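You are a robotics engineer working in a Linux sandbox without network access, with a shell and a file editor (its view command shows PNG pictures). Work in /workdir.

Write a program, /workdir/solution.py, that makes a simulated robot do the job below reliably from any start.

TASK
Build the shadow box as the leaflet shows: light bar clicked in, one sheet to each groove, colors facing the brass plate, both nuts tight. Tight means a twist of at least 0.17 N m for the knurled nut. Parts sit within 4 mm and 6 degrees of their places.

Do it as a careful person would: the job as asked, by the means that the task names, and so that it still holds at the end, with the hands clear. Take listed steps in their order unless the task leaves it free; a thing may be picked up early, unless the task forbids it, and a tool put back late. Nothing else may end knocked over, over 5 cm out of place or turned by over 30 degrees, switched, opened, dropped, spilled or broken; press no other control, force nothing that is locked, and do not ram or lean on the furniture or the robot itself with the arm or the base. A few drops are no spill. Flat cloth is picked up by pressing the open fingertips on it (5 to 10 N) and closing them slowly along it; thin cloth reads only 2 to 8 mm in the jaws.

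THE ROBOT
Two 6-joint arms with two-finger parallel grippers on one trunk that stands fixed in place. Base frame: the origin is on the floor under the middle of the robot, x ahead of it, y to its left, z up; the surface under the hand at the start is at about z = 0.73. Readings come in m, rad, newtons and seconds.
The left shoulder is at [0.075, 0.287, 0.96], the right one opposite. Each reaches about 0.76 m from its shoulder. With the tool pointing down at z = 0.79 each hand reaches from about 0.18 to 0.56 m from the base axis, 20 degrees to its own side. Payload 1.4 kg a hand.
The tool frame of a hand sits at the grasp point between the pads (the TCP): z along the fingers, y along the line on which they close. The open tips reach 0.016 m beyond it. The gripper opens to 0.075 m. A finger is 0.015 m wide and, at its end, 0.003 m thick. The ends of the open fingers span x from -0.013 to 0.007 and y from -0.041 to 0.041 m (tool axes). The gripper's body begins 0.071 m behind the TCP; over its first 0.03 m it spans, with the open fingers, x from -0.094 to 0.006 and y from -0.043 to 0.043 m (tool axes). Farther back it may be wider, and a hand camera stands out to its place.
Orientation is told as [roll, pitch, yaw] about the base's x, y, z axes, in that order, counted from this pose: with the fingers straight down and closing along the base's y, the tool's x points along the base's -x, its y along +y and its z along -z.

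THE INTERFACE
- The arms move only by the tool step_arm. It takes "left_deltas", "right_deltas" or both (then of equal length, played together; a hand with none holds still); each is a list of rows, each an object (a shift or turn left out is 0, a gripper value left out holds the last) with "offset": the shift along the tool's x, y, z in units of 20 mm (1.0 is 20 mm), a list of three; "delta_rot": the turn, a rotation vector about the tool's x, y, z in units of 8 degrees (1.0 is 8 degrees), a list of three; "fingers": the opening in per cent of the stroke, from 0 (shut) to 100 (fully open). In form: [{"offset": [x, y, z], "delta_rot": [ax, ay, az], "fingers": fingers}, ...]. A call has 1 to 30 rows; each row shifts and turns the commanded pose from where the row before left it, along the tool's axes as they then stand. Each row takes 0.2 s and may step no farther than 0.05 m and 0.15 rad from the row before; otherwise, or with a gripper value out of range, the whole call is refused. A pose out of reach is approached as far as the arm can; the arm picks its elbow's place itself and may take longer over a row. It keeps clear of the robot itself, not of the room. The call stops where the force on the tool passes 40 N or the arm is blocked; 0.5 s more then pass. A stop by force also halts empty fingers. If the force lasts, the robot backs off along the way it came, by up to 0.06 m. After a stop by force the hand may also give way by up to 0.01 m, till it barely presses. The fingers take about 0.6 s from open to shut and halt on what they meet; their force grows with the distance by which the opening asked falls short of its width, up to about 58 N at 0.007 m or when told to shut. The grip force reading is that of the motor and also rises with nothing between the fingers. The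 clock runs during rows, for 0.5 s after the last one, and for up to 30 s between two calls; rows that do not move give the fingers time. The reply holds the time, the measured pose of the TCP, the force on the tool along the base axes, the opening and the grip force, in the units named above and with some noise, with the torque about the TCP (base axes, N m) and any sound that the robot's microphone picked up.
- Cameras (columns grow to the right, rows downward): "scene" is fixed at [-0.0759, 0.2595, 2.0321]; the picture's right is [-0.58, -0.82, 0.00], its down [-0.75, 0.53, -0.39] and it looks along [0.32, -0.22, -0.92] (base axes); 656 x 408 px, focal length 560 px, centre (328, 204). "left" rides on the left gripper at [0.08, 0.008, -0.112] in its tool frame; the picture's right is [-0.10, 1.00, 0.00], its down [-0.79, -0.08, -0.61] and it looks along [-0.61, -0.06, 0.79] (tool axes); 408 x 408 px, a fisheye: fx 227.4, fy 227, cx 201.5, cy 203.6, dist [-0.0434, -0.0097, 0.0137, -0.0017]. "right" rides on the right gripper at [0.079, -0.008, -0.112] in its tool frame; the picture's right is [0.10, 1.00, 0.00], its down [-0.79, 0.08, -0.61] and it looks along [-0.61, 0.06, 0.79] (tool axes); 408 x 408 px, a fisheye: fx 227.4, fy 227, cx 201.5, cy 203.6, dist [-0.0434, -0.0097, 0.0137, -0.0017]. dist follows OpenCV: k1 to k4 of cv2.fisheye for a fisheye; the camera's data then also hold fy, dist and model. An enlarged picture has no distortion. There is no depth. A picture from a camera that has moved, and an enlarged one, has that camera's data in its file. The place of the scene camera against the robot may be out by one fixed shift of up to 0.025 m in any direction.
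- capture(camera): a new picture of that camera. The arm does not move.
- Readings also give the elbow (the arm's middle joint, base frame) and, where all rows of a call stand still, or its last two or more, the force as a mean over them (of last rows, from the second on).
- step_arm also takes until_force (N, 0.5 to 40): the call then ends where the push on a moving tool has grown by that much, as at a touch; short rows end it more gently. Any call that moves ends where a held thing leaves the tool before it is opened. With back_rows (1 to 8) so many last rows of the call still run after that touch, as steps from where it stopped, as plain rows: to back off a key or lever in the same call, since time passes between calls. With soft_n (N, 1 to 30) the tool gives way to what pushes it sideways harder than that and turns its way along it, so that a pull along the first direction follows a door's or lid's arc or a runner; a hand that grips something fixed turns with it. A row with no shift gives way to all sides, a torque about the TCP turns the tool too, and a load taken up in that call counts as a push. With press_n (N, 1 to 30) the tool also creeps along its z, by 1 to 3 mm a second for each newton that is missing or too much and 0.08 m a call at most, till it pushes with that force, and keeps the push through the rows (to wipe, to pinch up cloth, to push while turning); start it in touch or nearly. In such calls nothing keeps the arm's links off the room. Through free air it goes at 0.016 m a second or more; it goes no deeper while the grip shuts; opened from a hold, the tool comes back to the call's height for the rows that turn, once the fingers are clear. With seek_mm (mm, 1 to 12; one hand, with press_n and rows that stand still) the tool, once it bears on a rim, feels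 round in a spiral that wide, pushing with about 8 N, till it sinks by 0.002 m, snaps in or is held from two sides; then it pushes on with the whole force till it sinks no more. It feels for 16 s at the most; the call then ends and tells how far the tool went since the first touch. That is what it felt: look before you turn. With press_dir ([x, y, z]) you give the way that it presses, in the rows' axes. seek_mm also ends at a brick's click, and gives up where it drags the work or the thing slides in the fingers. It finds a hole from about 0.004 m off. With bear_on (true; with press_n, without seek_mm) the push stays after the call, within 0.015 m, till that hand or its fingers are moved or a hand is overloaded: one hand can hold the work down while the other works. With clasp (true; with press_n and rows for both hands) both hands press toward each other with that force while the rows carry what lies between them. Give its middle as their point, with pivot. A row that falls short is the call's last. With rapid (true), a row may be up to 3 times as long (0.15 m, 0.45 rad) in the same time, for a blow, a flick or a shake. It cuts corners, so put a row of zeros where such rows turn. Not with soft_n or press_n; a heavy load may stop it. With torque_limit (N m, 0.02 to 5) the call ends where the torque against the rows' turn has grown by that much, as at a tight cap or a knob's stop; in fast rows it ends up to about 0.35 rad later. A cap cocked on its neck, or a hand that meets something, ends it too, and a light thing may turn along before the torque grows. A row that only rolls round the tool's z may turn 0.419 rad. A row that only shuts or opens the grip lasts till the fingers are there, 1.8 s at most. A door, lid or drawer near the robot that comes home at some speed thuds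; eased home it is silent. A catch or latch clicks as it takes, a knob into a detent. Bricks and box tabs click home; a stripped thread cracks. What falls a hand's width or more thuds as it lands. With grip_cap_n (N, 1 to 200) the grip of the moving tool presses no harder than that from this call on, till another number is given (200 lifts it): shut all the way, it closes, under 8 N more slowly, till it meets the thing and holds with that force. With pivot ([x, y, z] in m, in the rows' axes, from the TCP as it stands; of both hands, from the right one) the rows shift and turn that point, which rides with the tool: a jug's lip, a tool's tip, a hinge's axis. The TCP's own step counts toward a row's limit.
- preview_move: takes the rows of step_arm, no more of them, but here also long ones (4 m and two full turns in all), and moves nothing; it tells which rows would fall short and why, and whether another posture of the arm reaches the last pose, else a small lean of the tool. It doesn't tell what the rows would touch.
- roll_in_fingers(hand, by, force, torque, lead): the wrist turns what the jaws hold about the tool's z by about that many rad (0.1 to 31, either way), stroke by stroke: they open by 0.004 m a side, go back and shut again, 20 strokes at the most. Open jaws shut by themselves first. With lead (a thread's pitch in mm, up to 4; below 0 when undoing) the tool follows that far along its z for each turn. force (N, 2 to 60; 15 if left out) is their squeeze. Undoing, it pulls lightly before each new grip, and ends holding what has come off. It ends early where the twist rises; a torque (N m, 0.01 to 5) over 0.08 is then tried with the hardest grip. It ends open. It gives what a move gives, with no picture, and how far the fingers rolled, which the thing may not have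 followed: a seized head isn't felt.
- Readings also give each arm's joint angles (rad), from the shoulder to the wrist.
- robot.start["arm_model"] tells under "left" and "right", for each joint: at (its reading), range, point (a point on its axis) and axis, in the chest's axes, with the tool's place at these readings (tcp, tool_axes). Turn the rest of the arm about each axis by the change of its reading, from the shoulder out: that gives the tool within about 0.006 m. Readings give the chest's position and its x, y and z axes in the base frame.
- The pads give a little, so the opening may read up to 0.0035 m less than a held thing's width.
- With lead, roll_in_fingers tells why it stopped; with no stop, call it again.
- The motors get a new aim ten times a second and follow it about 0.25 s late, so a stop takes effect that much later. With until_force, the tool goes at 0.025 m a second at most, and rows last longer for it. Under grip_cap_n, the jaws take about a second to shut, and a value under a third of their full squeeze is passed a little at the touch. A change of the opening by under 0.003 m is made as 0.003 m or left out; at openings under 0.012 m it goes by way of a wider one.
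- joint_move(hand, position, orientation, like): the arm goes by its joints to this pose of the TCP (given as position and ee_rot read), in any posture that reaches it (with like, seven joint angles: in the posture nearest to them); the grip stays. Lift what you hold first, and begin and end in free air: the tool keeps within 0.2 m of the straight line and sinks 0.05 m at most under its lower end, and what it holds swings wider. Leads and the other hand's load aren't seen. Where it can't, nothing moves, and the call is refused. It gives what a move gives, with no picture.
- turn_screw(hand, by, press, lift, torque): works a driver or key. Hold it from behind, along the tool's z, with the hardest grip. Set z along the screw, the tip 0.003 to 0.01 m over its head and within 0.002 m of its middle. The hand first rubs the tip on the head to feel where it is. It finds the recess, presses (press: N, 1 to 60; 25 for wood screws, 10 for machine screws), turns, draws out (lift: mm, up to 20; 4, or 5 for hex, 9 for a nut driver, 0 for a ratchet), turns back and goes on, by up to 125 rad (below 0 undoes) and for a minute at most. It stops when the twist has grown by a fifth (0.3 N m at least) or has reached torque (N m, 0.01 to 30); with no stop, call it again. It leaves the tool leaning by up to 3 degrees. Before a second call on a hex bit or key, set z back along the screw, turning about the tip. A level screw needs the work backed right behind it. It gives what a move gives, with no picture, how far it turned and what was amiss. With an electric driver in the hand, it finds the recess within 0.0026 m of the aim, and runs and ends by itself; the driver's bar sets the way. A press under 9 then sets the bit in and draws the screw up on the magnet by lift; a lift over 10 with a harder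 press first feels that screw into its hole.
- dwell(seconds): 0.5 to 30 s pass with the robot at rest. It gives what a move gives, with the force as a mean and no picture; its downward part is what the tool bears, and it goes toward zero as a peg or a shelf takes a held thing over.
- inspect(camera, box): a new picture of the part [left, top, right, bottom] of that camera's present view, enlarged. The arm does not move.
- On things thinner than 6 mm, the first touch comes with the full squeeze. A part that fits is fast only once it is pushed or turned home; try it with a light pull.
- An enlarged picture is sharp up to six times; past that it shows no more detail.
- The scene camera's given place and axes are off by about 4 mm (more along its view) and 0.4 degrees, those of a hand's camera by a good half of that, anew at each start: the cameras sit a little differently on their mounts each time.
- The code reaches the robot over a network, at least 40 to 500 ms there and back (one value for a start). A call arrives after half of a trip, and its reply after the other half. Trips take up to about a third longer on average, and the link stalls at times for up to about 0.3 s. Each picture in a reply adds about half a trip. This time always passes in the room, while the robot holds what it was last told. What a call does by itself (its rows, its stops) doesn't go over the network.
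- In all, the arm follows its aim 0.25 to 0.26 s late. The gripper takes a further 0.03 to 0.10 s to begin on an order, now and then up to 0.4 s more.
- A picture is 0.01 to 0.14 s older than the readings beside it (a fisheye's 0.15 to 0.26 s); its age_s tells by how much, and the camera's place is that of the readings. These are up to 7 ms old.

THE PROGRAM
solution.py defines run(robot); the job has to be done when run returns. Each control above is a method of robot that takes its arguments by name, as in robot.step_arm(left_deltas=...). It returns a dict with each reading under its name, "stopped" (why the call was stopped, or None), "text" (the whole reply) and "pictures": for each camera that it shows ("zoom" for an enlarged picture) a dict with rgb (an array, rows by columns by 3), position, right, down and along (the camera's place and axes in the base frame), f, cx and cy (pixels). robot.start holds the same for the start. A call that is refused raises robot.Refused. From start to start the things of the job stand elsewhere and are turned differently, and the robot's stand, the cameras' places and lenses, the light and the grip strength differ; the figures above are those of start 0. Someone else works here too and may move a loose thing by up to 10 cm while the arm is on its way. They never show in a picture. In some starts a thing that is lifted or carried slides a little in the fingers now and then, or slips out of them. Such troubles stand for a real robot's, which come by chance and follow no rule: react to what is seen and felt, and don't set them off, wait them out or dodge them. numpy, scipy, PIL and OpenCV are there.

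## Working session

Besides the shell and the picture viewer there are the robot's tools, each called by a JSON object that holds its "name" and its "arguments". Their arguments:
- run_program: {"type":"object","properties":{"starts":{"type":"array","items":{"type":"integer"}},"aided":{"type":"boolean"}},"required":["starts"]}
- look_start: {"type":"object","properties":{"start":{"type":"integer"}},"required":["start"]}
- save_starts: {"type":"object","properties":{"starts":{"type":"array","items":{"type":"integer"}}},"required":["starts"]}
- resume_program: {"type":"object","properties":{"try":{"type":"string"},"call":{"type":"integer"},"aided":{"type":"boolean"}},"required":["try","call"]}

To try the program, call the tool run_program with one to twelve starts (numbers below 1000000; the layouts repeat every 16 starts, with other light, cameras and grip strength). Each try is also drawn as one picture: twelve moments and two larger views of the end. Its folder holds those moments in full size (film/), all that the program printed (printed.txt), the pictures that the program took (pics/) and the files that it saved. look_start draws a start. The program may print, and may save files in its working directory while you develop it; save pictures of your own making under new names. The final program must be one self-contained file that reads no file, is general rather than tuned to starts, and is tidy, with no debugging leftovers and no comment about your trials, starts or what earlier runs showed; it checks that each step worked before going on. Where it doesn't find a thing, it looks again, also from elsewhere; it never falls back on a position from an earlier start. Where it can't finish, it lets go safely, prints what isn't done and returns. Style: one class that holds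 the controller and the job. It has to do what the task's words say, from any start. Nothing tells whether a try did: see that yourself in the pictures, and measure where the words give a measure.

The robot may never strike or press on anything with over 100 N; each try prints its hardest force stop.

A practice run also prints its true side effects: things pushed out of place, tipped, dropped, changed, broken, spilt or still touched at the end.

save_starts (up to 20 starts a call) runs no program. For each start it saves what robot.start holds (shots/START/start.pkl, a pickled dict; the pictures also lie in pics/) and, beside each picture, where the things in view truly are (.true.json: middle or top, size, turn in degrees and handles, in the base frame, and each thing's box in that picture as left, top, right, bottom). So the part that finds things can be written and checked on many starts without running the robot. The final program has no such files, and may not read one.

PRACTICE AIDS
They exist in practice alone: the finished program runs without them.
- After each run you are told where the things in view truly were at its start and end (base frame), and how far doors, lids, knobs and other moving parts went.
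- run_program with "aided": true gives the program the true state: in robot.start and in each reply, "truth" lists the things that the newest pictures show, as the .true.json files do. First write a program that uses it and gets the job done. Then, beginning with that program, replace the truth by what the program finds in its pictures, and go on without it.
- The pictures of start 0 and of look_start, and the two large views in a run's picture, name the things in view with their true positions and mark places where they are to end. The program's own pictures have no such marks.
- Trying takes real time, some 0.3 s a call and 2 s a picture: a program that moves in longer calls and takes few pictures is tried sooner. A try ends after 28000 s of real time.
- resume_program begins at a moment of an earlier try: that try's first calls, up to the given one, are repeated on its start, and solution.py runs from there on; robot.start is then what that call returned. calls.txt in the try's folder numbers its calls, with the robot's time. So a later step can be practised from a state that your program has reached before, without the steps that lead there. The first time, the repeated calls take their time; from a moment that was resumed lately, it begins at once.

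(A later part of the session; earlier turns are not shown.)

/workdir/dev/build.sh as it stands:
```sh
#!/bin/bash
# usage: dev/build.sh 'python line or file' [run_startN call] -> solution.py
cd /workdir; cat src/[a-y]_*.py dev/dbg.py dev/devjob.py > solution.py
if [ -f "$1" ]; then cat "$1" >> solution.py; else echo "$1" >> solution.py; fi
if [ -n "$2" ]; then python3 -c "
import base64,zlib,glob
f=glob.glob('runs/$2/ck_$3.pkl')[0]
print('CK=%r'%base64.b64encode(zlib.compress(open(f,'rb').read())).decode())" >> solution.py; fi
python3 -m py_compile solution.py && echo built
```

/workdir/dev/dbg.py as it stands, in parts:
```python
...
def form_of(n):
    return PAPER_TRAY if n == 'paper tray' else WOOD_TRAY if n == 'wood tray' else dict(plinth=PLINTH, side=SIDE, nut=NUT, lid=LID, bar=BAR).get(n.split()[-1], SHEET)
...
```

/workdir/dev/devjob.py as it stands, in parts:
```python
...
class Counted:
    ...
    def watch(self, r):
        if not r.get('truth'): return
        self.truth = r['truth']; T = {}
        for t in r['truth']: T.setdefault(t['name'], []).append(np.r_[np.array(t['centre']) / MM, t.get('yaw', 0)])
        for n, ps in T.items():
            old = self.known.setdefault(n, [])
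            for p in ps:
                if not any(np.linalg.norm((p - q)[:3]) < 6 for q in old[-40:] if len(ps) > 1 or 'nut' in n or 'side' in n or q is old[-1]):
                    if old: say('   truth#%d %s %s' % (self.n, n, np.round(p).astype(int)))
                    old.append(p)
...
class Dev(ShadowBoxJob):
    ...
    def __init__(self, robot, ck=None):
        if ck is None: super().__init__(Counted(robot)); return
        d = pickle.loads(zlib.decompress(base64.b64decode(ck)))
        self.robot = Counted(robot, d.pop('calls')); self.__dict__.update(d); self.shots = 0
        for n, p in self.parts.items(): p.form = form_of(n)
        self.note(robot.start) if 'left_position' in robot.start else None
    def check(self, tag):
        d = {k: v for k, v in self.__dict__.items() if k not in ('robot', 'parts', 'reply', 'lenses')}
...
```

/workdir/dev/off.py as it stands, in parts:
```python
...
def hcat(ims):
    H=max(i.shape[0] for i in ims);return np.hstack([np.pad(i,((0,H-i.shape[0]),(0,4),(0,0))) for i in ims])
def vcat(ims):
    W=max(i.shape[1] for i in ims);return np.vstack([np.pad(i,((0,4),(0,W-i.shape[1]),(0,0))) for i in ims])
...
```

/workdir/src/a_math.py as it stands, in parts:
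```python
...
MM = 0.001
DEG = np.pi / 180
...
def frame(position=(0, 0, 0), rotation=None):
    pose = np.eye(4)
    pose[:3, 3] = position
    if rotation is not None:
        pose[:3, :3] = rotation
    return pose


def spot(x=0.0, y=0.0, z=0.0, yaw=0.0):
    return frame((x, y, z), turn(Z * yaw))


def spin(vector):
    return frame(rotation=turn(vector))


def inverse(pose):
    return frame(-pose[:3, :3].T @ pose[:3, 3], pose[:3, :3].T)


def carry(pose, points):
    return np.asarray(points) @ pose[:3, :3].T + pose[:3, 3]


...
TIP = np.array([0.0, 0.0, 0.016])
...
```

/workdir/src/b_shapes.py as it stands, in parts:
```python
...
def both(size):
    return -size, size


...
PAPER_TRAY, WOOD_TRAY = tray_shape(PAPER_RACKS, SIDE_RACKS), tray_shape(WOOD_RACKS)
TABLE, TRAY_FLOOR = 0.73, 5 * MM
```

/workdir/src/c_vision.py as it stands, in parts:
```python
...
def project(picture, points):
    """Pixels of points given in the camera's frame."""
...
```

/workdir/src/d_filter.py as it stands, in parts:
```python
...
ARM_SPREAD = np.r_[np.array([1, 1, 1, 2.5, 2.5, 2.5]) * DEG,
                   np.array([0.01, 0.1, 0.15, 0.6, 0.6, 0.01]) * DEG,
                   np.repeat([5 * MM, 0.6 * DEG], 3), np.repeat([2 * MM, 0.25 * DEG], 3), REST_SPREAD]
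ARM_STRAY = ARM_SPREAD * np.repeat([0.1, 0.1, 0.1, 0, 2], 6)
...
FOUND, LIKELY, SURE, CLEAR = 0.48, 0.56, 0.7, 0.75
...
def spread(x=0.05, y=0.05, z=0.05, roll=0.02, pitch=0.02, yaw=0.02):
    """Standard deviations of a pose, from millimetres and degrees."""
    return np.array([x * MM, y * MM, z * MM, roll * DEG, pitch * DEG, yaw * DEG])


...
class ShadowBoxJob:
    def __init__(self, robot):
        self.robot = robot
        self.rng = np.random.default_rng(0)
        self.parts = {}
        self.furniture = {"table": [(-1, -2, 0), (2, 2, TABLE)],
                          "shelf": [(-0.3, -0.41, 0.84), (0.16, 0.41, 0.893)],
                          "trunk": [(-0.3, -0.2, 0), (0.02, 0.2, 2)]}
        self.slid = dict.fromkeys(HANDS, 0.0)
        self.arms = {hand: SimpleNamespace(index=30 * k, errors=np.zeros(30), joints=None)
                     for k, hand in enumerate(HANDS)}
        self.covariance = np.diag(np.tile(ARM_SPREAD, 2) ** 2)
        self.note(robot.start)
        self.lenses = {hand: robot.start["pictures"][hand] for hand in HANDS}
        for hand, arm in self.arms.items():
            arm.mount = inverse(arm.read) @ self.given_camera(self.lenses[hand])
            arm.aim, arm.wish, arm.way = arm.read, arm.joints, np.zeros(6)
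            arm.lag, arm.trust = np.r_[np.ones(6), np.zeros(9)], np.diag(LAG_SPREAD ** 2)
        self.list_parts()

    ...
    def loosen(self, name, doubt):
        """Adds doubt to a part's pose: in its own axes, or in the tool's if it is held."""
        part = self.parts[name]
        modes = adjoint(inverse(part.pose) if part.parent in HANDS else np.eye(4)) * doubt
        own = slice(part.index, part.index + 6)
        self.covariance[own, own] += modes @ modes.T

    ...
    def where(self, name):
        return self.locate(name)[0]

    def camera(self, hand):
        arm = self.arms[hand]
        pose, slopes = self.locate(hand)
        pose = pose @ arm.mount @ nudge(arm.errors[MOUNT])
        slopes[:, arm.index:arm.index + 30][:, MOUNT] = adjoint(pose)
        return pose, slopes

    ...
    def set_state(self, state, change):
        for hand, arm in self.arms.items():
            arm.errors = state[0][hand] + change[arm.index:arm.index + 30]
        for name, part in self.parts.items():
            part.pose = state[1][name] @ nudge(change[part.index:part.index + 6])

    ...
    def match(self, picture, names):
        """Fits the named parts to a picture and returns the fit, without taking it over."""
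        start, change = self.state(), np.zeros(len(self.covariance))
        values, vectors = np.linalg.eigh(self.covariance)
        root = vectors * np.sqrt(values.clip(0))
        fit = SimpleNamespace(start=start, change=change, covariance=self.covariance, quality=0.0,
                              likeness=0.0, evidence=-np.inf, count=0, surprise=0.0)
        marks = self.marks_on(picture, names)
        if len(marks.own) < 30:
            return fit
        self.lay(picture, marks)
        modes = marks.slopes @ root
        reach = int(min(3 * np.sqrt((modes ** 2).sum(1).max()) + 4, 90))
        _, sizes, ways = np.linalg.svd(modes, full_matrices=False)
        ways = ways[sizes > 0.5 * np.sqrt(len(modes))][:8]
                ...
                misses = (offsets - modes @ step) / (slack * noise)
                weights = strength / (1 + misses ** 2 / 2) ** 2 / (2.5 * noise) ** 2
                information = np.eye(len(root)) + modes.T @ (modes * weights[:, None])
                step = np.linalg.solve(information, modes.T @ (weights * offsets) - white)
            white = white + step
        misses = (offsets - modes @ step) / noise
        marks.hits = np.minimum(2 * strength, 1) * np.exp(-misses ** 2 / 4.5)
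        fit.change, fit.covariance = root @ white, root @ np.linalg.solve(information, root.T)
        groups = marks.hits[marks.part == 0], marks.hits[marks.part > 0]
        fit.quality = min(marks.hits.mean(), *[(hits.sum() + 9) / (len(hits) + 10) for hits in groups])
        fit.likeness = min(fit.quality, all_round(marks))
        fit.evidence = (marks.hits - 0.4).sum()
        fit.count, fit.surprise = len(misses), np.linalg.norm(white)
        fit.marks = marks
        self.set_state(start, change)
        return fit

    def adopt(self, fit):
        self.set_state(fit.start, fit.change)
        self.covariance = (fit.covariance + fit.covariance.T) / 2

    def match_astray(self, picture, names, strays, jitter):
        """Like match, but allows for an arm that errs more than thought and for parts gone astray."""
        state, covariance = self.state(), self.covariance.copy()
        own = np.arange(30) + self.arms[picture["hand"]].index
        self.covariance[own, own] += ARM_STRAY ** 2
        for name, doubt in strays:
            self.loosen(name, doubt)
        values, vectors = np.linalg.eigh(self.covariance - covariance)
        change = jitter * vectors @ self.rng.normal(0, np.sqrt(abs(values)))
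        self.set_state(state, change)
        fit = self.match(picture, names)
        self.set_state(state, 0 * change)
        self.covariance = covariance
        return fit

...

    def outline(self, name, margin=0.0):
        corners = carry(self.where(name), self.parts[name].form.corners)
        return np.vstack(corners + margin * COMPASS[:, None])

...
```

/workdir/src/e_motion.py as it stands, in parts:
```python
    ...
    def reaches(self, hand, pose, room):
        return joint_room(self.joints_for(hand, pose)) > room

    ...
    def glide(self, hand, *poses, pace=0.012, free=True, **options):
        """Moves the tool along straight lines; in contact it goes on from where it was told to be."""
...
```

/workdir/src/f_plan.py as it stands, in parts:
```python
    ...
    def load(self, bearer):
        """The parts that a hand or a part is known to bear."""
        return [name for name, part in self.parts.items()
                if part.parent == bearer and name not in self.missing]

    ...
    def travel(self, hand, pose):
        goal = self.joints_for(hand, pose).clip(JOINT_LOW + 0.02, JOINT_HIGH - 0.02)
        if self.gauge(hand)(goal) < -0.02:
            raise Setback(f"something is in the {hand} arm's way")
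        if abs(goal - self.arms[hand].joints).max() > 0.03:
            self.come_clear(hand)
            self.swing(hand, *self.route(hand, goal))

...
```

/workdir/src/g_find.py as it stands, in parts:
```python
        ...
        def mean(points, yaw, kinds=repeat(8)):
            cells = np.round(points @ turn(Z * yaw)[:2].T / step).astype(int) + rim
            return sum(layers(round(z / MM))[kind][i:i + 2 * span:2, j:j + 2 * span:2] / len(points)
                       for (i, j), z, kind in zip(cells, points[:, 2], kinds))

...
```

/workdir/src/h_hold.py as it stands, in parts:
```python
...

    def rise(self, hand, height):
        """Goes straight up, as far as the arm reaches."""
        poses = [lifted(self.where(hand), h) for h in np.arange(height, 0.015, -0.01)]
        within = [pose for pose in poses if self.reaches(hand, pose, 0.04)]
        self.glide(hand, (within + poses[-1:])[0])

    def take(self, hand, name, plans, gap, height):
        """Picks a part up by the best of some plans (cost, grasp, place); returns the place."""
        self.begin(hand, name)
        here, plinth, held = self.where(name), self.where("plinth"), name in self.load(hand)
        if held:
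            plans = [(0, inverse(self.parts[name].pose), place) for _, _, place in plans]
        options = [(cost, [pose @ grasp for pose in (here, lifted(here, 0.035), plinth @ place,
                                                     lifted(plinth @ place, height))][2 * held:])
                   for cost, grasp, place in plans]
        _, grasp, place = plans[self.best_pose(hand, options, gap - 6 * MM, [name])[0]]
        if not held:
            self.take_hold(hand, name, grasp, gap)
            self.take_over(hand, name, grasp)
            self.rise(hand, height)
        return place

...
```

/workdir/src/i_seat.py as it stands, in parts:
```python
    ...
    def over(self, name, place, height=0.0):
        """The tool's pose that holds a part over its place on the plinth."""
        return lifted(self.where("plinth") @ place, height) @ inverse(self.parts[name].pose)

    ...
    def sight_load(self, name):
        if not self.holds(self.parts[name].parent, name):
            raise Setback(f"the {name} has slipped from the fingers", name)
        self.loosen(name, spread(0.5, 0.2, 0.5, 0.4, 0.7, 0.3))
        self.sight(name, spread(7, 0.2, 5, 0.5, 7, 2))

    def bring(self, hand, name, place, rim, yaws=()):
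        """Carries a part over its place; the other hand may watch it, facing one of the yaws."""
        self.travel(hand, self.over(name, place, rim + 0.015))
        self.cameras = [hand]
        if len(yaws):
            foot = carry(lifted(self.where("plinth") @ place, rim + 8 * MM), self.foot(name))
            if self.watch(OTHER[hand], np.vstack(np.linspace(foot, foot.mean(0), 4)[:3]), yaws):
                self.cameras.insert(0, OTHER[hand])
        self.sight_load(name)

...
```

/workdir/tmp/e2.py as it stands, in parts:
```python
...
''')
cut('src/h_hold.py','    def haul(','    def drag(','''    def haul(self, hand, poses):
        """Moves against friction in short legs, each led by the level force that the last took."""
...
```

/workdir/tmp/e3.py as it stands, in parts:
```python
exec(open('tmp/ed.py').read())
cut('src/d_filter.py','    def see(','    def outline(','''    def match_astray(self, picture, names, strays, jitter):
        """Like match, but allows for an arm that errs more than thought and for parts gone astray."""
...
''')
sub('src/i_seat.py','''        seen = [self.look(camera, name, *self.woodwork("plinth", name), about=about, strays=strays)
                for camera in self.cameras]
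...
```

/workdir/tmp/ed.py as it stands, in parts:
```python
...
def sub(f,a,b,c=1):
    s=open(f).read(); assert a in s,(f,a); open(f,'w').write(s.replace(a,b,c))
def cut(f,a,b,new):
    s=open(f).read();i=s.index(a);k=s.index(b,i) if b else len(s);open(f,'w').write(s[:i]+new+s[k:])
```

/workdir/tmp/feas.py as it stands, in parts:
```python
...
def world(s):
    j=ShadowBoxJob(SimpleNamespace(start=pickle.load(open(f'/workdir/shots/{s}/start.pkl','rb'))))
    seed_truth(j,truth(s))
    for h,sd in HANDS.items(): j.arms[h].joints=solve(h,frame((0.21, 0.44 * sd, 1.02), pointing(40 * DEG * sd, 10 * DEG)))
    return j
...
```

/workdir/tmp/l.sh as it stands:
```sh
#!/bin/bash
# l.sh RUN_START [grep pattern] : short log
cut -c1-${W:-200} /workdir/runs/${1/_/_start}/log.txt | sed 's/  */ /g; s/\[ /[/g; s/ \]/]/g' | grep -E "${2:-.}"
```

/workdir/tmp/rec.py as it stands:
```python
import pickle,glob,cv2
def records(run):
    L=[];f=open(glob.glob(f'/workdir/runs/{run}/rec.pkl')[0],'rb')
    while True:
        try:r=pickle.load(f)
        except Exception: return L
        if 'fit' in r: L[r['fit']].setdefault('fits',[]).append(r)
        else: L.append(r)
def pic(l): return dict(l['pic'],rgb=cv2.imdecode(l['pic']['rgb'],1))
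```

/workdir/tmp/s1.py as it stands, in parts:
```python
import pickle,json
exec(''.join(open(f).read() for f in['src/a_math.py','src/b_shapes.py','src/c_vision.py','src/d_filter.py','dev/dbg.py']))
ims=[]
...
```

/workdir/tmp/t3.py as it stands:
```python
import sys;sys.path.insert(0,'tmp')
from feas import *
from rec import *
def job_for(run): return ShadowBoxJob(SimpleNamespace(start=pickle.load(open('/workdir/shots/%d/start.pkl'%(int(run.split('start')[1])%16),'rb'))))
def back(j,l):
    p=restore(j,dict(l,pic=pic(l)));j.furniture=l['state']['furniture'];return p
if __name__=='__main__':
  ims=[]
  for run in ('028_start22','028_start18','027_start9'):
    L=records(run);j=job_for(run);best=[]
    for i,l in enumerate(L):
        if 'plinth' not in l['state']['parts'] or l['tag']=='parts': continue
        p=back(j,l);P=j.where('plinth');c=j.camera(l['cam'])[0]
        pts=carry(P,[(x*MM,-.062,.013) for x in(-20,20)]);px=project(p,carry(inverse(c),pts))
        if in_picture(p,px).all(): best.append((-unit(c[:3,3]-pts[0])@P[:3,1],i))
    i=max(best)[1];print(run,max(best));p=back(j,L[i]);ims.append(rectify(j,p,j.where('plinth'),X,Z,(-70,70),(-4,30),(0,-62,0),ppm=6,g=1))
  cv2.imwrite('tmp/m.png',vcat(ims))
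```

```bash
cd /workdir; W=200 tmp/l.sh 032_16 'RES|see|rel|move' | sed 's/array//g; s/np.float64//g'; python3 tmp/w.py 3 1.0 032_16=2,3,5
```

```text
 move#552 right rows 23 at [207 -327 808] lag [-2.3 -0. 0.3 -0.1 0.1 0.2] F [1.8 1.2 0.2] Tz -0.02 gap 35.6
 see[0] right q0.73/0.72 n235 s1.7 lid [1.4 2.9 2.] [0.1 -0.08 -0.59] 
 rel [0. -0.2 0.4] [0.04 0.15 0.01]
 move#554 right rows 6 at [211 -328 795] lag [-0.2 0.1 -0.4 0.1 0.2 -0.2] F [0.4 1. 1.] Tz 0.03 gap 35.6
 see[1] right q0.68/0.69 n228 s0.7 lid [0. -0. -0.5] [0.07 -0.04 -0.07] 
 rel [0. -0.2 0.4] [0.04 0.15 0.01]
 move#556 right rows 7 at [211 -328 772] lag [0.4 0.8 -0.7 0.1 -0.1 -0.] F [0.6 0.2 1.1] Tz 0.01 gap 35.6
 move#558 right rows 1 at [211 -328 772] lag [-0. -0.1 0. 0.1 -0. -0.1] F [-0.2 -0.8 0.2] Tz -0.03 gap 22.7
 move#559 right rows 9 at [209 -328 821] lag [-2.5 -0.4 -1.8 -0.1 0.8 -0.1] F [-0.6 0.7 -3.1] Tz -0.01 gap 22.7
 move#560 right rows 3 at [229 -327 842] lag [-3.3 2.5 -3. 1. 1.2 -0.5] F [0.7 0.7 -3.3] Tz -0.02 gap 23.0
RES 560 [(([242., -322., 820.]), -91.0, 12, [0.787, 0.852])] 0.023 [0.7 0.7 -3.3]
 move#561 right rows 3 at [261 -333 880] lag [0.8 0.4 0.2 0.1 -0.5 0.1] F [-1.9 -0.5 -3.5] Tz -0.02 gap 23.0
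RES 561 [(([276., -328., 858.]), -90.0, 14, [0.825, 0.89])] 0.023 [-1.9 -0.5 -3.5]
 move#562 right rows 3 at [266 -329 898] lag [-0.5 -0.2 -1.5 -0. 0. -0.1] F [0.2 -0.7 -3.5] Tz 0.01 gap 23.0
RES 562 [(([281., -325., 876.]), -91.0, 13, [0.844, 0.907])] 0.023 [0.2 -0.7 -3.5]
 move#563 right rows 3 at [272 -318 933] lag [1.6 -0.1 0.9 0.3 0.1 0.1] F [1. -1. -3.6] Tz 0.03 gap 23.0
RES 563 [(([286., -315., 910.]), -91.0, 13, [0.878, 0.941])] 0.023 [1. -1. -3.6]
 move#564 right rows 3 at [288 -291 941] lag [-0.9 0.8 1.1 -0. -0.1 0.] F [-2.4 -1.7 -4.] Tz 0.03 gap 23.0
RES 564 [(([302., -287., 919.]), -90.0, 13, [0.887, 0.951])] 0.023 [-2.4 -1.7 -4.]
 move#565 right rows 3 at [310 -244 949] lag [0.6 0.4 0. 0.3 -0.3 -0.2] F [0.4 0.4 -0.9] Tz -0.02 gap 23.0
RES 565 [(([323., -240., 928.]), -90.0, 14, [0.895, 0.96])] 0.023 [0.4 0.4 -0.9]
 move#566 right rows 3 at [322 -189 954] lag [1.8 0.6 -0.4 -0. -0.2 0.2] F [0.3 -1.7 -1.7] Tz 0.07 gap 23.0
RES 566 [(([335., -186., 932.]), -89.0, 14, [0.899, 0.966])] 0.023 [0.3 -1.7 -1.7]
 move#567 right rows 3 at [318 -130 956] lag [-1.2 0.8 0.1 0.1 -0. 0.1] F [-1.2 -1.9 -3.1] Tz 0.03 gap 23.0
RES 567 [(([329., -126., 934.]), -88.0, 14, [0.901, 0.967])] 0.023 [-1.2 -1.9 -3.1]
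 move#568 right rows 3 at [303 -68 954] lag [-1.6 1.2 1. -0. 0.1 -0.] F [-1.7 -1.7 -2.9] Tz 0.02 gap 23.0
RES 568 [(([313., -64., 932.]), -87.0, 14, [0.899, 0.965])] 0.023 [-1.7 -1.7 -2.9]
 move#569 right rows 3 at [287 -29 949] lag [0. 0.6 0.9 -0.1 0.2 -0.1] F [-1.3 -2.3 -2.9] Tz 0.01 gap 23.0
RES 569 [(([295., -26., 928.]), -87.0, 14, [0.895, 0.961])] 0.023 [-1.3 -2.3 -2.9]
 move#571 left rows 20 at [183 135 1022] lag [0.4 -0.4 -0.8 0. 0.1 -0.2] F [0.9 -0.5 -0.6] Tz -0.01 gap 74.9
 see[2] left q0.21/0.24/0.16/0.22/0.21/0.24/0.21/0.21/0.18/0.24/0.21/0.31/0.25/0.21/0.14/0.23 n587 s2.6 FAIL lid [0. 0. -0.] [-0. -0. -0.]; plinth [0. -0. 0.] [-0. 0. 0.] 0.29/289 0.66/120 0.74/
 see[3] right q0.30/0.31/0.25/0.31/0.31/0.43/0.30/0.31/0.36/0.31/0.30/0.31/0.31/0.31/0.47/0.31 n246 s2.7 FAIL lid [0. 0. -0.] [-0. 0. 0.]; plinth [-0. 0. 0.] [-0. -0. -0.] 0.47/246 0.00/0 0.00/0
 see[4] left q0.21/0.20/0.24/0.21/0.20/0.17/0.20/0.23/0.19/0.20/0.23/0.16/0.21/0.25/0.20/0.23 n661 s2.5 FAIL lid [0. 0. -0.] [-0. -0. -0.]; plinth [0. -0. 0.] [-0. 0. 0.] 0.22/270 0.63/130 0.58/
 see[5] right q0.31/0.31/0.48/0.31/0.30/0.46/0.31/0.31/0.26/0.31/0.31/0.26/0.31/0.31/0.33/0.31 n247 s3.5 FAIL lid [0. 0. -0.] [-0. 0. 0.]; plinth [-0. 0. 0.] [-0. -0. -0.] 0.48/247 0.00/0 0.00/0
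!! ERROR run body fit_lid bring bring sight_load sight <run_path>.Setback: the lid is not seen over its place 
```

View /workdir/tmp/m.png

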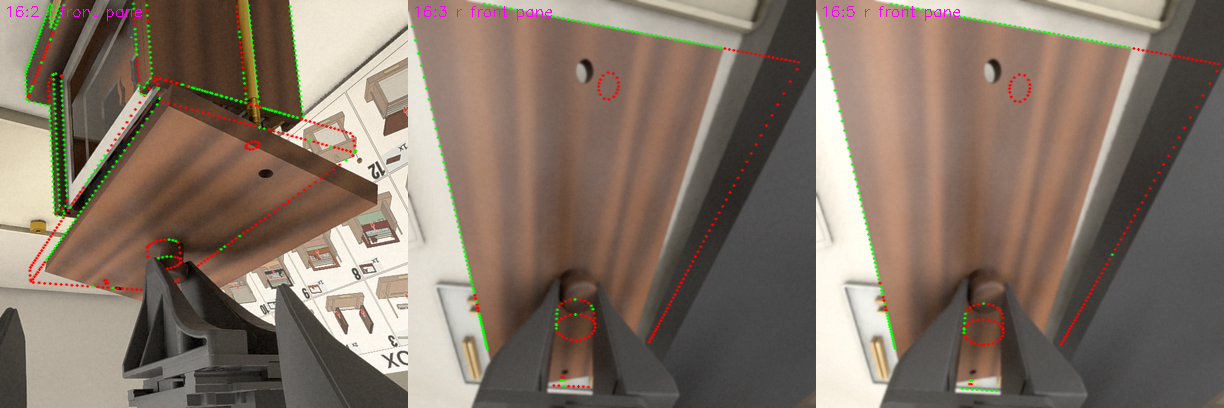

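```bash
cd /workdir; cat > tmp/e4.py <<'EOF'
exec(open('tmp/ed.py').read())
cut('src/d_filter.py','    def match_astray(','    def outline(','''    def match_astray(self, picture, names, strays=(), swing=0):
        """Like match, but for an arm and parts that are farther off, or a load that has swung."""
        state, covariance = self.state(), self.covariance.copy()
        own = np.arange(30) + self.arms[picture["hand"]].index
        self.covariance[own, own] += ARM_STRAY ** 2
        for name, doubt in strays:
            self.loosen(name, doubt)
        if swing:
            part = self.parts[names[0]]
            part.pose = frame(TIP) @ spin(Y * swing * DEG) @ frame(-TIP) @ part.pose
        fit = self.match(picture, names)
        self.set_state(state, 0 * fit.change)
        self.covariance = covariance
        return fit

    def see(self, picture, *names, strays=()):
        """Updates the model if the named parts are in a picture; strays tell how they may be off."""
        best = self.match(picture, names)
        held = bool(strays) and names[0] in self.load("left") + self.load("right")
        guesses = [([], 0)] + [([stray], 0) for stray in strays]
        guesses += [(strays[:1], way * swing) for swing in (7, 14, 21, 28) * held for way in both(1)]
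        for stray, swing in guesses:
            if best.first < SURE if swing else best.quality < CLEAR:
                fit = self.match_astray(picture, names, stray, swing)
                best = fit if fit.quality > best.quality + 0.05 else best
        if best.quality >= FOUND:
            self.adopt(best)
        return best.quality >= FOUND

''')
sub('src/d_filter.py','''        groups = marks.hits[marks.part == 0], marks.hits[marks.part > 0]
        fit.quality = min(marks.hits.mean(), *[(hits.sum() + 9) / (len(hits) + 10) for hits in groups])
''','''        first, others = marks.hits[marks.part == 0], marks.hits[marks.part > 0]
        fit.first = (first.sum() + 2) / (len(first) + 4)
        fit.quality = min(marks.hits.mean(), fit.first, (others.sum() + 10) / (len(others) + 10))
''')
sub('src/d_filter.py','likeness=0.0, evidence','first=0.0, likeness=0.0, evidence')
sub('src/i_seat.py','spread(7, 0.2, 5, 0.5, 7, 2)','spread(7, 0.2, 5, 0.5, 4, 2)')
sub('src/i_seat.py','''        self.travel(hand, self.over(name, place, rim + 0.015))
''','''        poses = [self.over(name, place, rim + height * MM) for height in (35, 30, 25, 20, 15)]
        self.travel(hand, next((p for p in poses if self.reaches(hand, p, 0.06)), poses[-1]))
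''')
sub('dev/devjob.py',"T.setdefault(t['name'], []).append(np.r_[np.array(t['centre']) / MM, t.get('yaw', 0)])","T.setdefault(t['name'], []).append(np.r_[np.array(t['centre']) / MM, t.get('yaw', 0), t.get('tilt', 0)])")
sub('dev/devjob.py',"np.linalg.norm((p - q)[:3]) < 6 for","np.linalg.norm((p - q)[:3]) < 6 and abs(p - q)[4] < 4 for")
EOF
python3 tmp/e4.py; dev/build.sh '' 031_start16 550
```

```text
built
```

{"name": "resume_program", "arguments": {"try": "031_start16", "call": 550, "aided": true}}

```text
start 16: the program ran to its end; ended at 1107 s after 110 calls; force stops 0; side effects: shadow lid is still touched; picture: runs/033_start16/film.png
truly, at the start (base frame, m): shadow box plinth middle [0.324, -0.066, 0.813], turned -170.0 degrees; grooved side middle [0.235, 0.145, 0.801], turned -90.0 degrees; grooved side middle [0.385, 0.145, 0.801], turned -90.0 degrees; rabbit paper-cut middle [0.312, 0.278, 0.791], turned -90.0 degrees; cat paper-cut middle [0.436, 0.278, 0.791], turned -90.0 degrees; squirrel paper-cut middle [0.188, 0.278, 0.791], turned -90.0 degrees; fir paper-cut middle [0.374, 0.278, 0.791], turned -90.0 degrees; moon paper-cut middle [0.249, 0.278, 0.791], turned -90.0 degrees; front pane middle [0.385, -0.33, 0.791], turned -92.0 degrees; back board middle [0.433, -0.332, 0.791], turned -92.0 degrees; shadow box lid middle [0.222, -0.324, 0.753], turned -92.0 degrees; light bar middle [0.329, -0.328, 0.744], turned -92.0 degrees; knurled nut middle [0.333, -0.227, 0.742], turned 88.0 degrees; knurled nut middle [0.326, -0.429, 0.742], turned 88.0 degrees; woodwork tray middle [0.305, -0.327, 0.742], turned -92.0 degrees; paper-cut tray middle [0.31, 0.24, 0.742], turned -90.0 degrees
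truly, at the end (base frame, m): shadow box plinth middle [0.292, -0.027, 0.813], turned -89.0 degrees; grooved side middle [0.29, 0.051, 0.805], turned -89.0 degrees; grooved side middle [0.294, -0.105, 0.805], turned 91.0 degrees; rabbit paper-cut middle [0.263, -0.028, 0.813], turned -88.0 degrees; cat paper-cut middle [0.278, -0.026, 0.813], turned -88.0 degrees; squirrel paper-cut middle [0.292, -0.027, 0.813], turned -88.0 degrees; fir paper-cut middle [0.306, -0.026, 0.813], turned -88.0 degrees; moon paper-cut middle [0.32, -0.028, 0.813], turned -89.0 degrees; front pane middle [0.25, -0.027, 0.813], turned -89.0 degrees; back board middle [0.333, -0.024, 0.813], turned -88.0 degrees; shadow box lid middle [0.295, -0.027, 0.935], turned -86.0 degrees; knurled nut middle [0.333, -0.227, 0.742], turned 88.0 degrees; paper-cut tray middle [0.337, 0.239, 0.742], turned -89.0 degrees; shadow box leaflet middle [0.608, -0.153, 0.863], turned -87.0 degrees; woodwork tray middle [0.305, -0.327, 0.742], turned -92.0 degrees
Setback: the lid is not seen over its place.
Setback: the lid is not seen over its place.
Setback: the lid is not seen over its place.
Setback: the lid is not seen over its place.
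Setback: the lid is not seen over its place.
Not done: put on the lid, start the right nut, run down the right nut, start the left nut, tighten the left nut, tighten the right nut, check the left nut, put the trays back.
```

```bash
cd /workdir; W=230 tmp/l.sh 033_16 'truth|see|rel|move' | head -24 | cut -c1-200; python3 tmp/w.py 4 0.9 033_16=2:5
```

```text
 truth#550 grooved side [294 -105 805 91 0]
 move#552 right rows 23 at [207 -327 808] lag [-2.3 -0. 0.3 -0.1 0.1 0.2] F [1.8 1.2 0.2] Tz -0.02 gap 35.6
 see[0] right q0.71/0.71 n235 s1.3 lid [1.4 2.9 2.] [0.12 -0.09 -0.58] 
 move#554 right rows 6 at [210 -329 794] lag [-0.8 -0.6 -1.2 -0.2 0.3 -0.3] F [0.5 1. 0.5] Tz 0.01 gap 35.6
 see[1] right q0.68/0.69 n227 s0.6 lid [0.1 0.1 -0.4] [0.06 -0.04 -0.01] 
 move#556 right rows 7 at [212 -327 773] lag [1.7 1.5 -0.4 -0. -0.1 0.3] F [0.8 0.4 1.2] Tz -0.01 gap 35.6
 move#558 right rows 1 at [212 -327 773] lag [-0. 0. 0.2 -0. 0. -0.1] F [0. -0.9 0.3] Tz 0.00 gap 22.7
 truth#559 shadow box lid [221 -325 801 -92 1]
 move#559 right rows 9 at [210 -328 821] lag [-2.2 -0.6 -2. 0. 0.6 -0.] F [1.1 -0.2 -3.3] Tz 0.02 gap 22.7
 truth#560 shadow box lid [299 -32 949 -84 9]
 truth#561 shadow box lid [294 -25 948 -84 9]
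 move#561 right rows 31 at [286 -27 969] lag [-0.1 1.7 -0.1 0.3 -0.1 0.2] F [-0.9 -2.3 -3.5] Tz 0.07 gap 22.7
 move#563 left rows 20 at [183 134 1022] lag [0.8 -1.7 -0.3 -0.1 -0. -0.] F [1.2 0.2 0.2] Tz -0.03 gap 74.9
 truth#564 knurled nut [326 -429 742 88 0]
 see[2] left q0.17/0.17/0.34/0.16/0.13/0.23/0.16/0.16/0.14/0.16/0.15/0.18 n619 s2.8 FAIL lid [0. 0. -0.] [-0. -0. -0.]; plinth [0. -0. -0.] [0. -0. 0.] 0.34/269 0.63/82 0.59/140 0.77/128
 see[3] right q0.28/0.28/0.61/0.28/0.46/0.49/0.40/0.41/0.15/0.45/0.09/0.41 n261 s5.0 lid [-4.8 -2.1 15.1] [-2.59 -6.31 2.14]; plinth [-0. 0.1 -0.1] [0.02 0. -0.] 0.61/261 0.00/0 0.00/0 0.00/0
 rel [-6.9 -2.2 77.2] [-2.48 -5.91 2.32]
 see[4] left q0.08/0.10/0.18/0.11/0.12/0.08/0.15/0.12/0.19/0.12/0.13/0.12 n630 s2.0 FAIL lid [0. -0. 0.] [0. 0. 0.]; plinth [-0. 0. -0.] [-0. -0. -0.] 0.19/212 0.54/98 0.58/140 0.54/180
 see[5] right q0.61/0.61/0.61/0.61/0.61/0.61/0.41/0.61/0.28/0.03/0.11/0.03 n262 s3.6 lid [0. 0. 0.] [-0.11 -0. 0.01]; plinth [0. 0. 0.] [0. -0. -0.] 0.61/262 0.00/0 0.00/0 0.00/0
 rel [-6.9 -2.2 77.2] [-2.59 -5.92 2.32]
!! lid: the lid is not seen over its place @fit_lid>bring>bring>sight_load>sight
 move#569 left rows 1 at [184 134 1022] lag [0.2 0.3 -0.3 0.1 0.1 -0.] F [-0.5 -0.2 -0.2] Tz -0.01 gap 74.9
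 move#570 right rows 1 at [287 -26 969] lag [-0. -0.5 0.3 0. 0. -0.] F [-0.5 -1. -2.8] Tz -0.04 gap 22.7
 truth#571 shadow box lid [225 -442 995 151 12]
```

View /workdir/tmp/m.png

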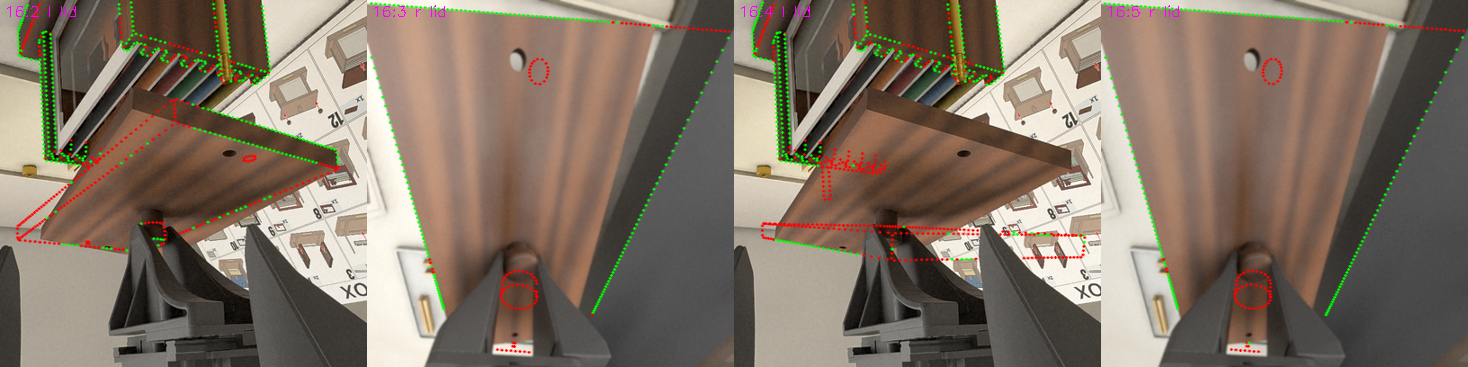

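```bash
cd /workdir; cat > tmp/t6.py <<'EOF'
from t3 import *
run='031_start16';L=records(run);j=job_for(run);ims=[]
def wire(im,p,c,lo,hi,col):
    for a in product(*zip(lo,hi)):
        for k in range(3):
            if a[k]==lo[k]:
                b=list(a);b[k]=hi[k];q=carry(inverse(c),np.linspace(a,b,60));px=project(p,q[q[:,2]>.02])
                if len(px): cv2.polylines(im,[(px*1.2).astype(np.int32)],False,col,1)
for i in (13,23,33,43,53,220):
    p=back(j,L[i]);c=j.camera(p['hand'])[0];print(i,c[:3,3])
    im=cv2.resize((255*(p['rgb'][...,::-1]/255.)**.6).astype(np.uint8),None,fx=1.2,fy=1.2)
    wire(im,p,c,(-.1,-.41,.84),(.16,.41,.893),(0,0,255));ims.append(im)
cv2.imwrite('tmp/m.png',vcat([hcat(ims[:3]),hcat(ims[3:])]))
EOF
python3 tmp/t6.py
```

```text
13 [ 0.4  -0.39  1.12]
23 [ 0.32 -0.43  1.12]
33 [ 0.25 -0.41  1.12]
43 [ 0.32 -0.51  1.12]
53 [ 0.2  -0.35  1.12]
220 [ 0.21 -0.41  0.92]
```

View /workdir/tmp/m.png

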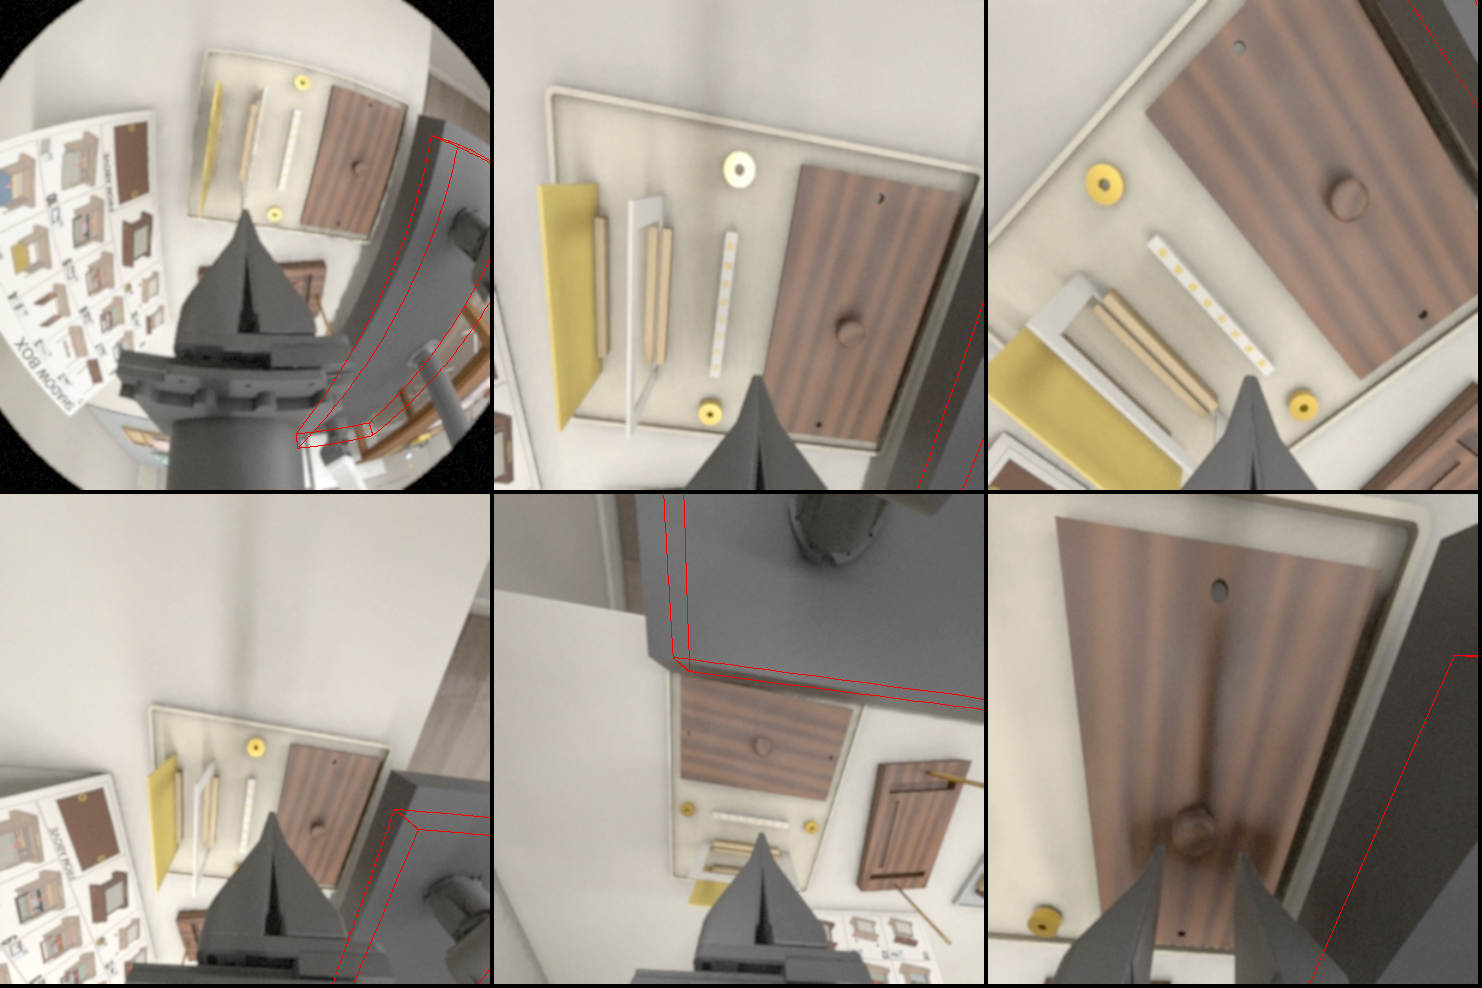

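```bash
cd /workdir; cat > tmp/t7.py <<'EOF'
from t3 import *
from scipy.optimize import least_squares
run='031_start16';L=records(run);j=job_for(run)
def cam(i,name):
    p=back(j,L[i]);j.covariance=np.zeros_like(j.covariance,float);j.covariance[:60,:60]=np.diag(np.tile(ARM_SPREAD*.3,2)**2)
    j.arms['right'].errors=L[220]['state']['errors']['right'].copy();j.missing=set(j.parts)-{'lid','light bar'}
    j.parts['lid'].pose=spot(.222,-.324,.735,-92*DEG);j.parts['lid'].parent=None
    j.parts['light bar'].pose=spot(.329,-.328,.735,-92*DEG);j.parts['light bar'].parent=None
    f=max((j.match(p,['lid']+['light bar']*(i<200)) for _ in range(12)),key=lambda f:f.quality);j.adopt(f);print(i,round(f.quality,2),j.camera('right')[0][:3,3])
    return p,j.camera('right')[0]
C={i:cam(i,'') for i in (13,43,53,220)}
for n,obs in dict(top={13:(444,120),43:(413,290),53:(156,161)},bottom={13:(418,117),43:(391,277),53:(176,178),220:(453,45)}).items():
    r=least_squares(lambda x:np.concatenate([project(C[i][0],carry(inverse(C[i][1]),x))-np.array(px)/1.2 for i,px in obs.items()]),[.16,-.43,.85]);print(n,np.round(r.x/MM),r.fun)
EOF
python3 tmp/t7.py; python3 - <<'EOF'
import sys;sys.path.insert(0,'/workdir/tmp')
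from feas import *
for s in range(16):
    j=world(s);print(s,np.round(j.outline('lid')[:,0].min()/MM),np.round(j.where('lid')[:2,3]/MM),'paper',np.round(j.where('paper tray')[:2,3]/MM),end=' | ')
EOF
```

```text
13 0.49 [ 0.4  -0.39  1.13]
43 0.49 [ 0.32 -0.5   1.11]
53 0.54 [ 0.19 -0.34  1.12]
220 0.65 [ 0.22 -0.41  0.92]
top [ 157. -433.  849.] [-0.03  0.03  2.35 -0.81  1.17  1.31]
bottom [ 162. -432.  795.] [ 0.25 -2.8  -0.9  -2.33  0.16  2.2   1.    0.92]
0 156.0 [ 222. -324.] paper [310. 240.] | 1 265.0 [ 327. -300.] paper [402. 308.] | 2 208.0 [ 272. -356.] paper [360. 240.] | 3 265.0 [ 327. -350.] paper [410. 240.] | 4 315.0 [ 377. -300.] paper [460. 290.] | 5 215.0 [ 277. -400.] paper [360. 190.] | 6 260.0 [ 324. -304.] paper [410. 290.] | 7 265.0 [ 327. -400.] paper [399. 213.] | 8 215.0 [ 277. -350.] paper [353. 258.] | 9 160.0 [ 222. -287.] paper [310. 290.] | 10 315.0 [ 377. -350.] paper [460. 240.] | 11 315.0 [ 377. -250.] paper [455. 352.] | 12 365.0 [ 427. -350.] paper [510. 240.] | 13 265.0 [ 327. -400.] paper [410. 190.] | 14 209.0 [ 271. -289.] paper [357. 285.] | 15 207.0 [ 271. -298.] paper [360. 290.] | 
```

```bash
cd /workdir; cat > tmp/e5.py <<'EOF'
exec(open('tmp/ed.py').read())
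sub('src/d_filter.py','[(-0.3, -0.41, 0.84), (0.16, 0.41, 0.893)]','[(-0.3, -0.44, 0.79), (SHELF_FRONT, 0.44, 0.875)]')
sub('src/b_shapes.py','TABLE, TRAY_FLOOR = 0.73, 5 * MM','TABLE, TRAY_FLOOR, SHELF_FRONT = 0.73, 5 * MM, 0.16')
cut('src/h_hold.py','    def rise(','    def take(','''    def rise(self, hand, height):
        """Goes up as far as the arm reaches, and takes a load out from under the robot's shelf."""
        outward = [SHELF_FRONT + 0.035 - self.outline(name)[:, 0].min() for name in self.load(hand)]
        poses = [spot(max([0, *outward]), 0, h) @ self.where(hand)
                 for h in np.arange(height, 0.015, -0.01)]
        self.glide(hand, next((pose for pose in poses if self.reaches(hand, pose, 0.04)), poses[-1]))

''')
sub('src/i_seat.py','spread(7, 0.2, 5, 0.5, 4, 2)','spread(7, 0.2, 5, 0.5, 4, 3)')
sub('dev/devjob.py',"        for n, p in self.parts.items(): p.form = form_of(n)\n","        for n, p in self.parts.items(): p.form = form_of(n)\n        self.furniture['shelf'] = [(-0.3, -0.44, 0.79), (SHELF_FRONT, 0.44, 0.875)]\n")
EOF
python3 tmp/e5.py; dev/build.sh '' 031_start16 550; (timeout 500 python3 tmp/dry.py 0 9 &  timeout 500 python3 tmp/dry.py 16 25; wait)
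```

```text
built
16: rows 2927 41s | ligh none
0: rows 2967 46s | !tight release light bar -5.2 | !room sheets apart left 0 j4
25: rows 3079 47s | !tight light bar 0.2 | !tight light bar -17.2
9: rows 3084 43s | !tight light bar 0.3 | !tight light bar -17.4
```

{"name": "resume_program", "arguments": {"try": "031_start16", "call": 550, "aided": true}}

```text
start 16: the program ran to its end; ended at 982 s after 58 calls; force stops 0; side effects: none; picture: runs/034_start16/film.png
truly, at the start (base frame, m): shadow box plinth middle [0.324, -0.066, 0.813], turned -170.0 degrees; grooved side middle [0.235, 0.145, 0.801], turned -90.0 degrees; grooved side middle [0.385, 0.145, 0.801], turned -90.0 degrees; rabbit paper-cut middle [0.312, 0.278, 0.791], turned -90.0 degrees; cat paper-cut middle [0.436, 0.278, 0.791], turned -90.0 degrees; squirrel paper-cut middle [0.188, 0.278, 0.791], turned -90.0 degrees; fir paper-cut middle [0.374, 0.278, 0.791], turned -90.0 degrees; moon paper-cut middle [0.249, 0.278, 0.791], turned -90.0 degrees; front pane middle [0.385, -0.33, 0.791], turned -92.0 degrees; back board middle [0.433, -0.332, 0.791], turned -92.0 degrees; shadow box lid middle [0.222, -0.324, 0.753], turned -92.0 degrees; light bar middle [0.329, -0.328, 0.744], turned -92.0 degrees; knurled nut middle [0.333, -0.227, 0.742], turned 88.0 degrees; knurled nut middle [0.326, -0.429, 0.742], turned 88.0 degrees; woodwork tray middle [0.305, -0.327, 0.742], turned -92.0 degrees; paper-cut tray middle [0.31, 0.24, 0.742], turned -90.0 degrees
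truly, at the end (base frame, m): shadow box plinth middle [0.292, -0.027, 0.813], turned -88.0 degrees; grooved side middle [0.29, 0.051, 0.805], turned -89.0 degrees; grooved side middle [0.294, -0.105, 0.805], turned 92.0 degrees; front pane middle [0.25, -0.027, 0.813], turned -88.0 degrees; shadow box lid middle [0.292, -0.028, 0.889], turned -89.0 degrees; knurled nut middle [0.295, -0.126, 0.896], turned 133.0 degrees; knurled nut middle [0.326, -0.429, 0.742], turned 88.0 degrees; woodwork tray middle [0.305, -0.327, 0.742], turned -92.0 degrees; shadow box leaflet middle [0.608, -0.153, 0.863], turned -87.0 degrees; paper-cut tray middle [0.337, 0.239, 0.742], turned -89.0 degrees
Setback: the right nut is not seen on its rod.
KeyError: 'right nut'
```

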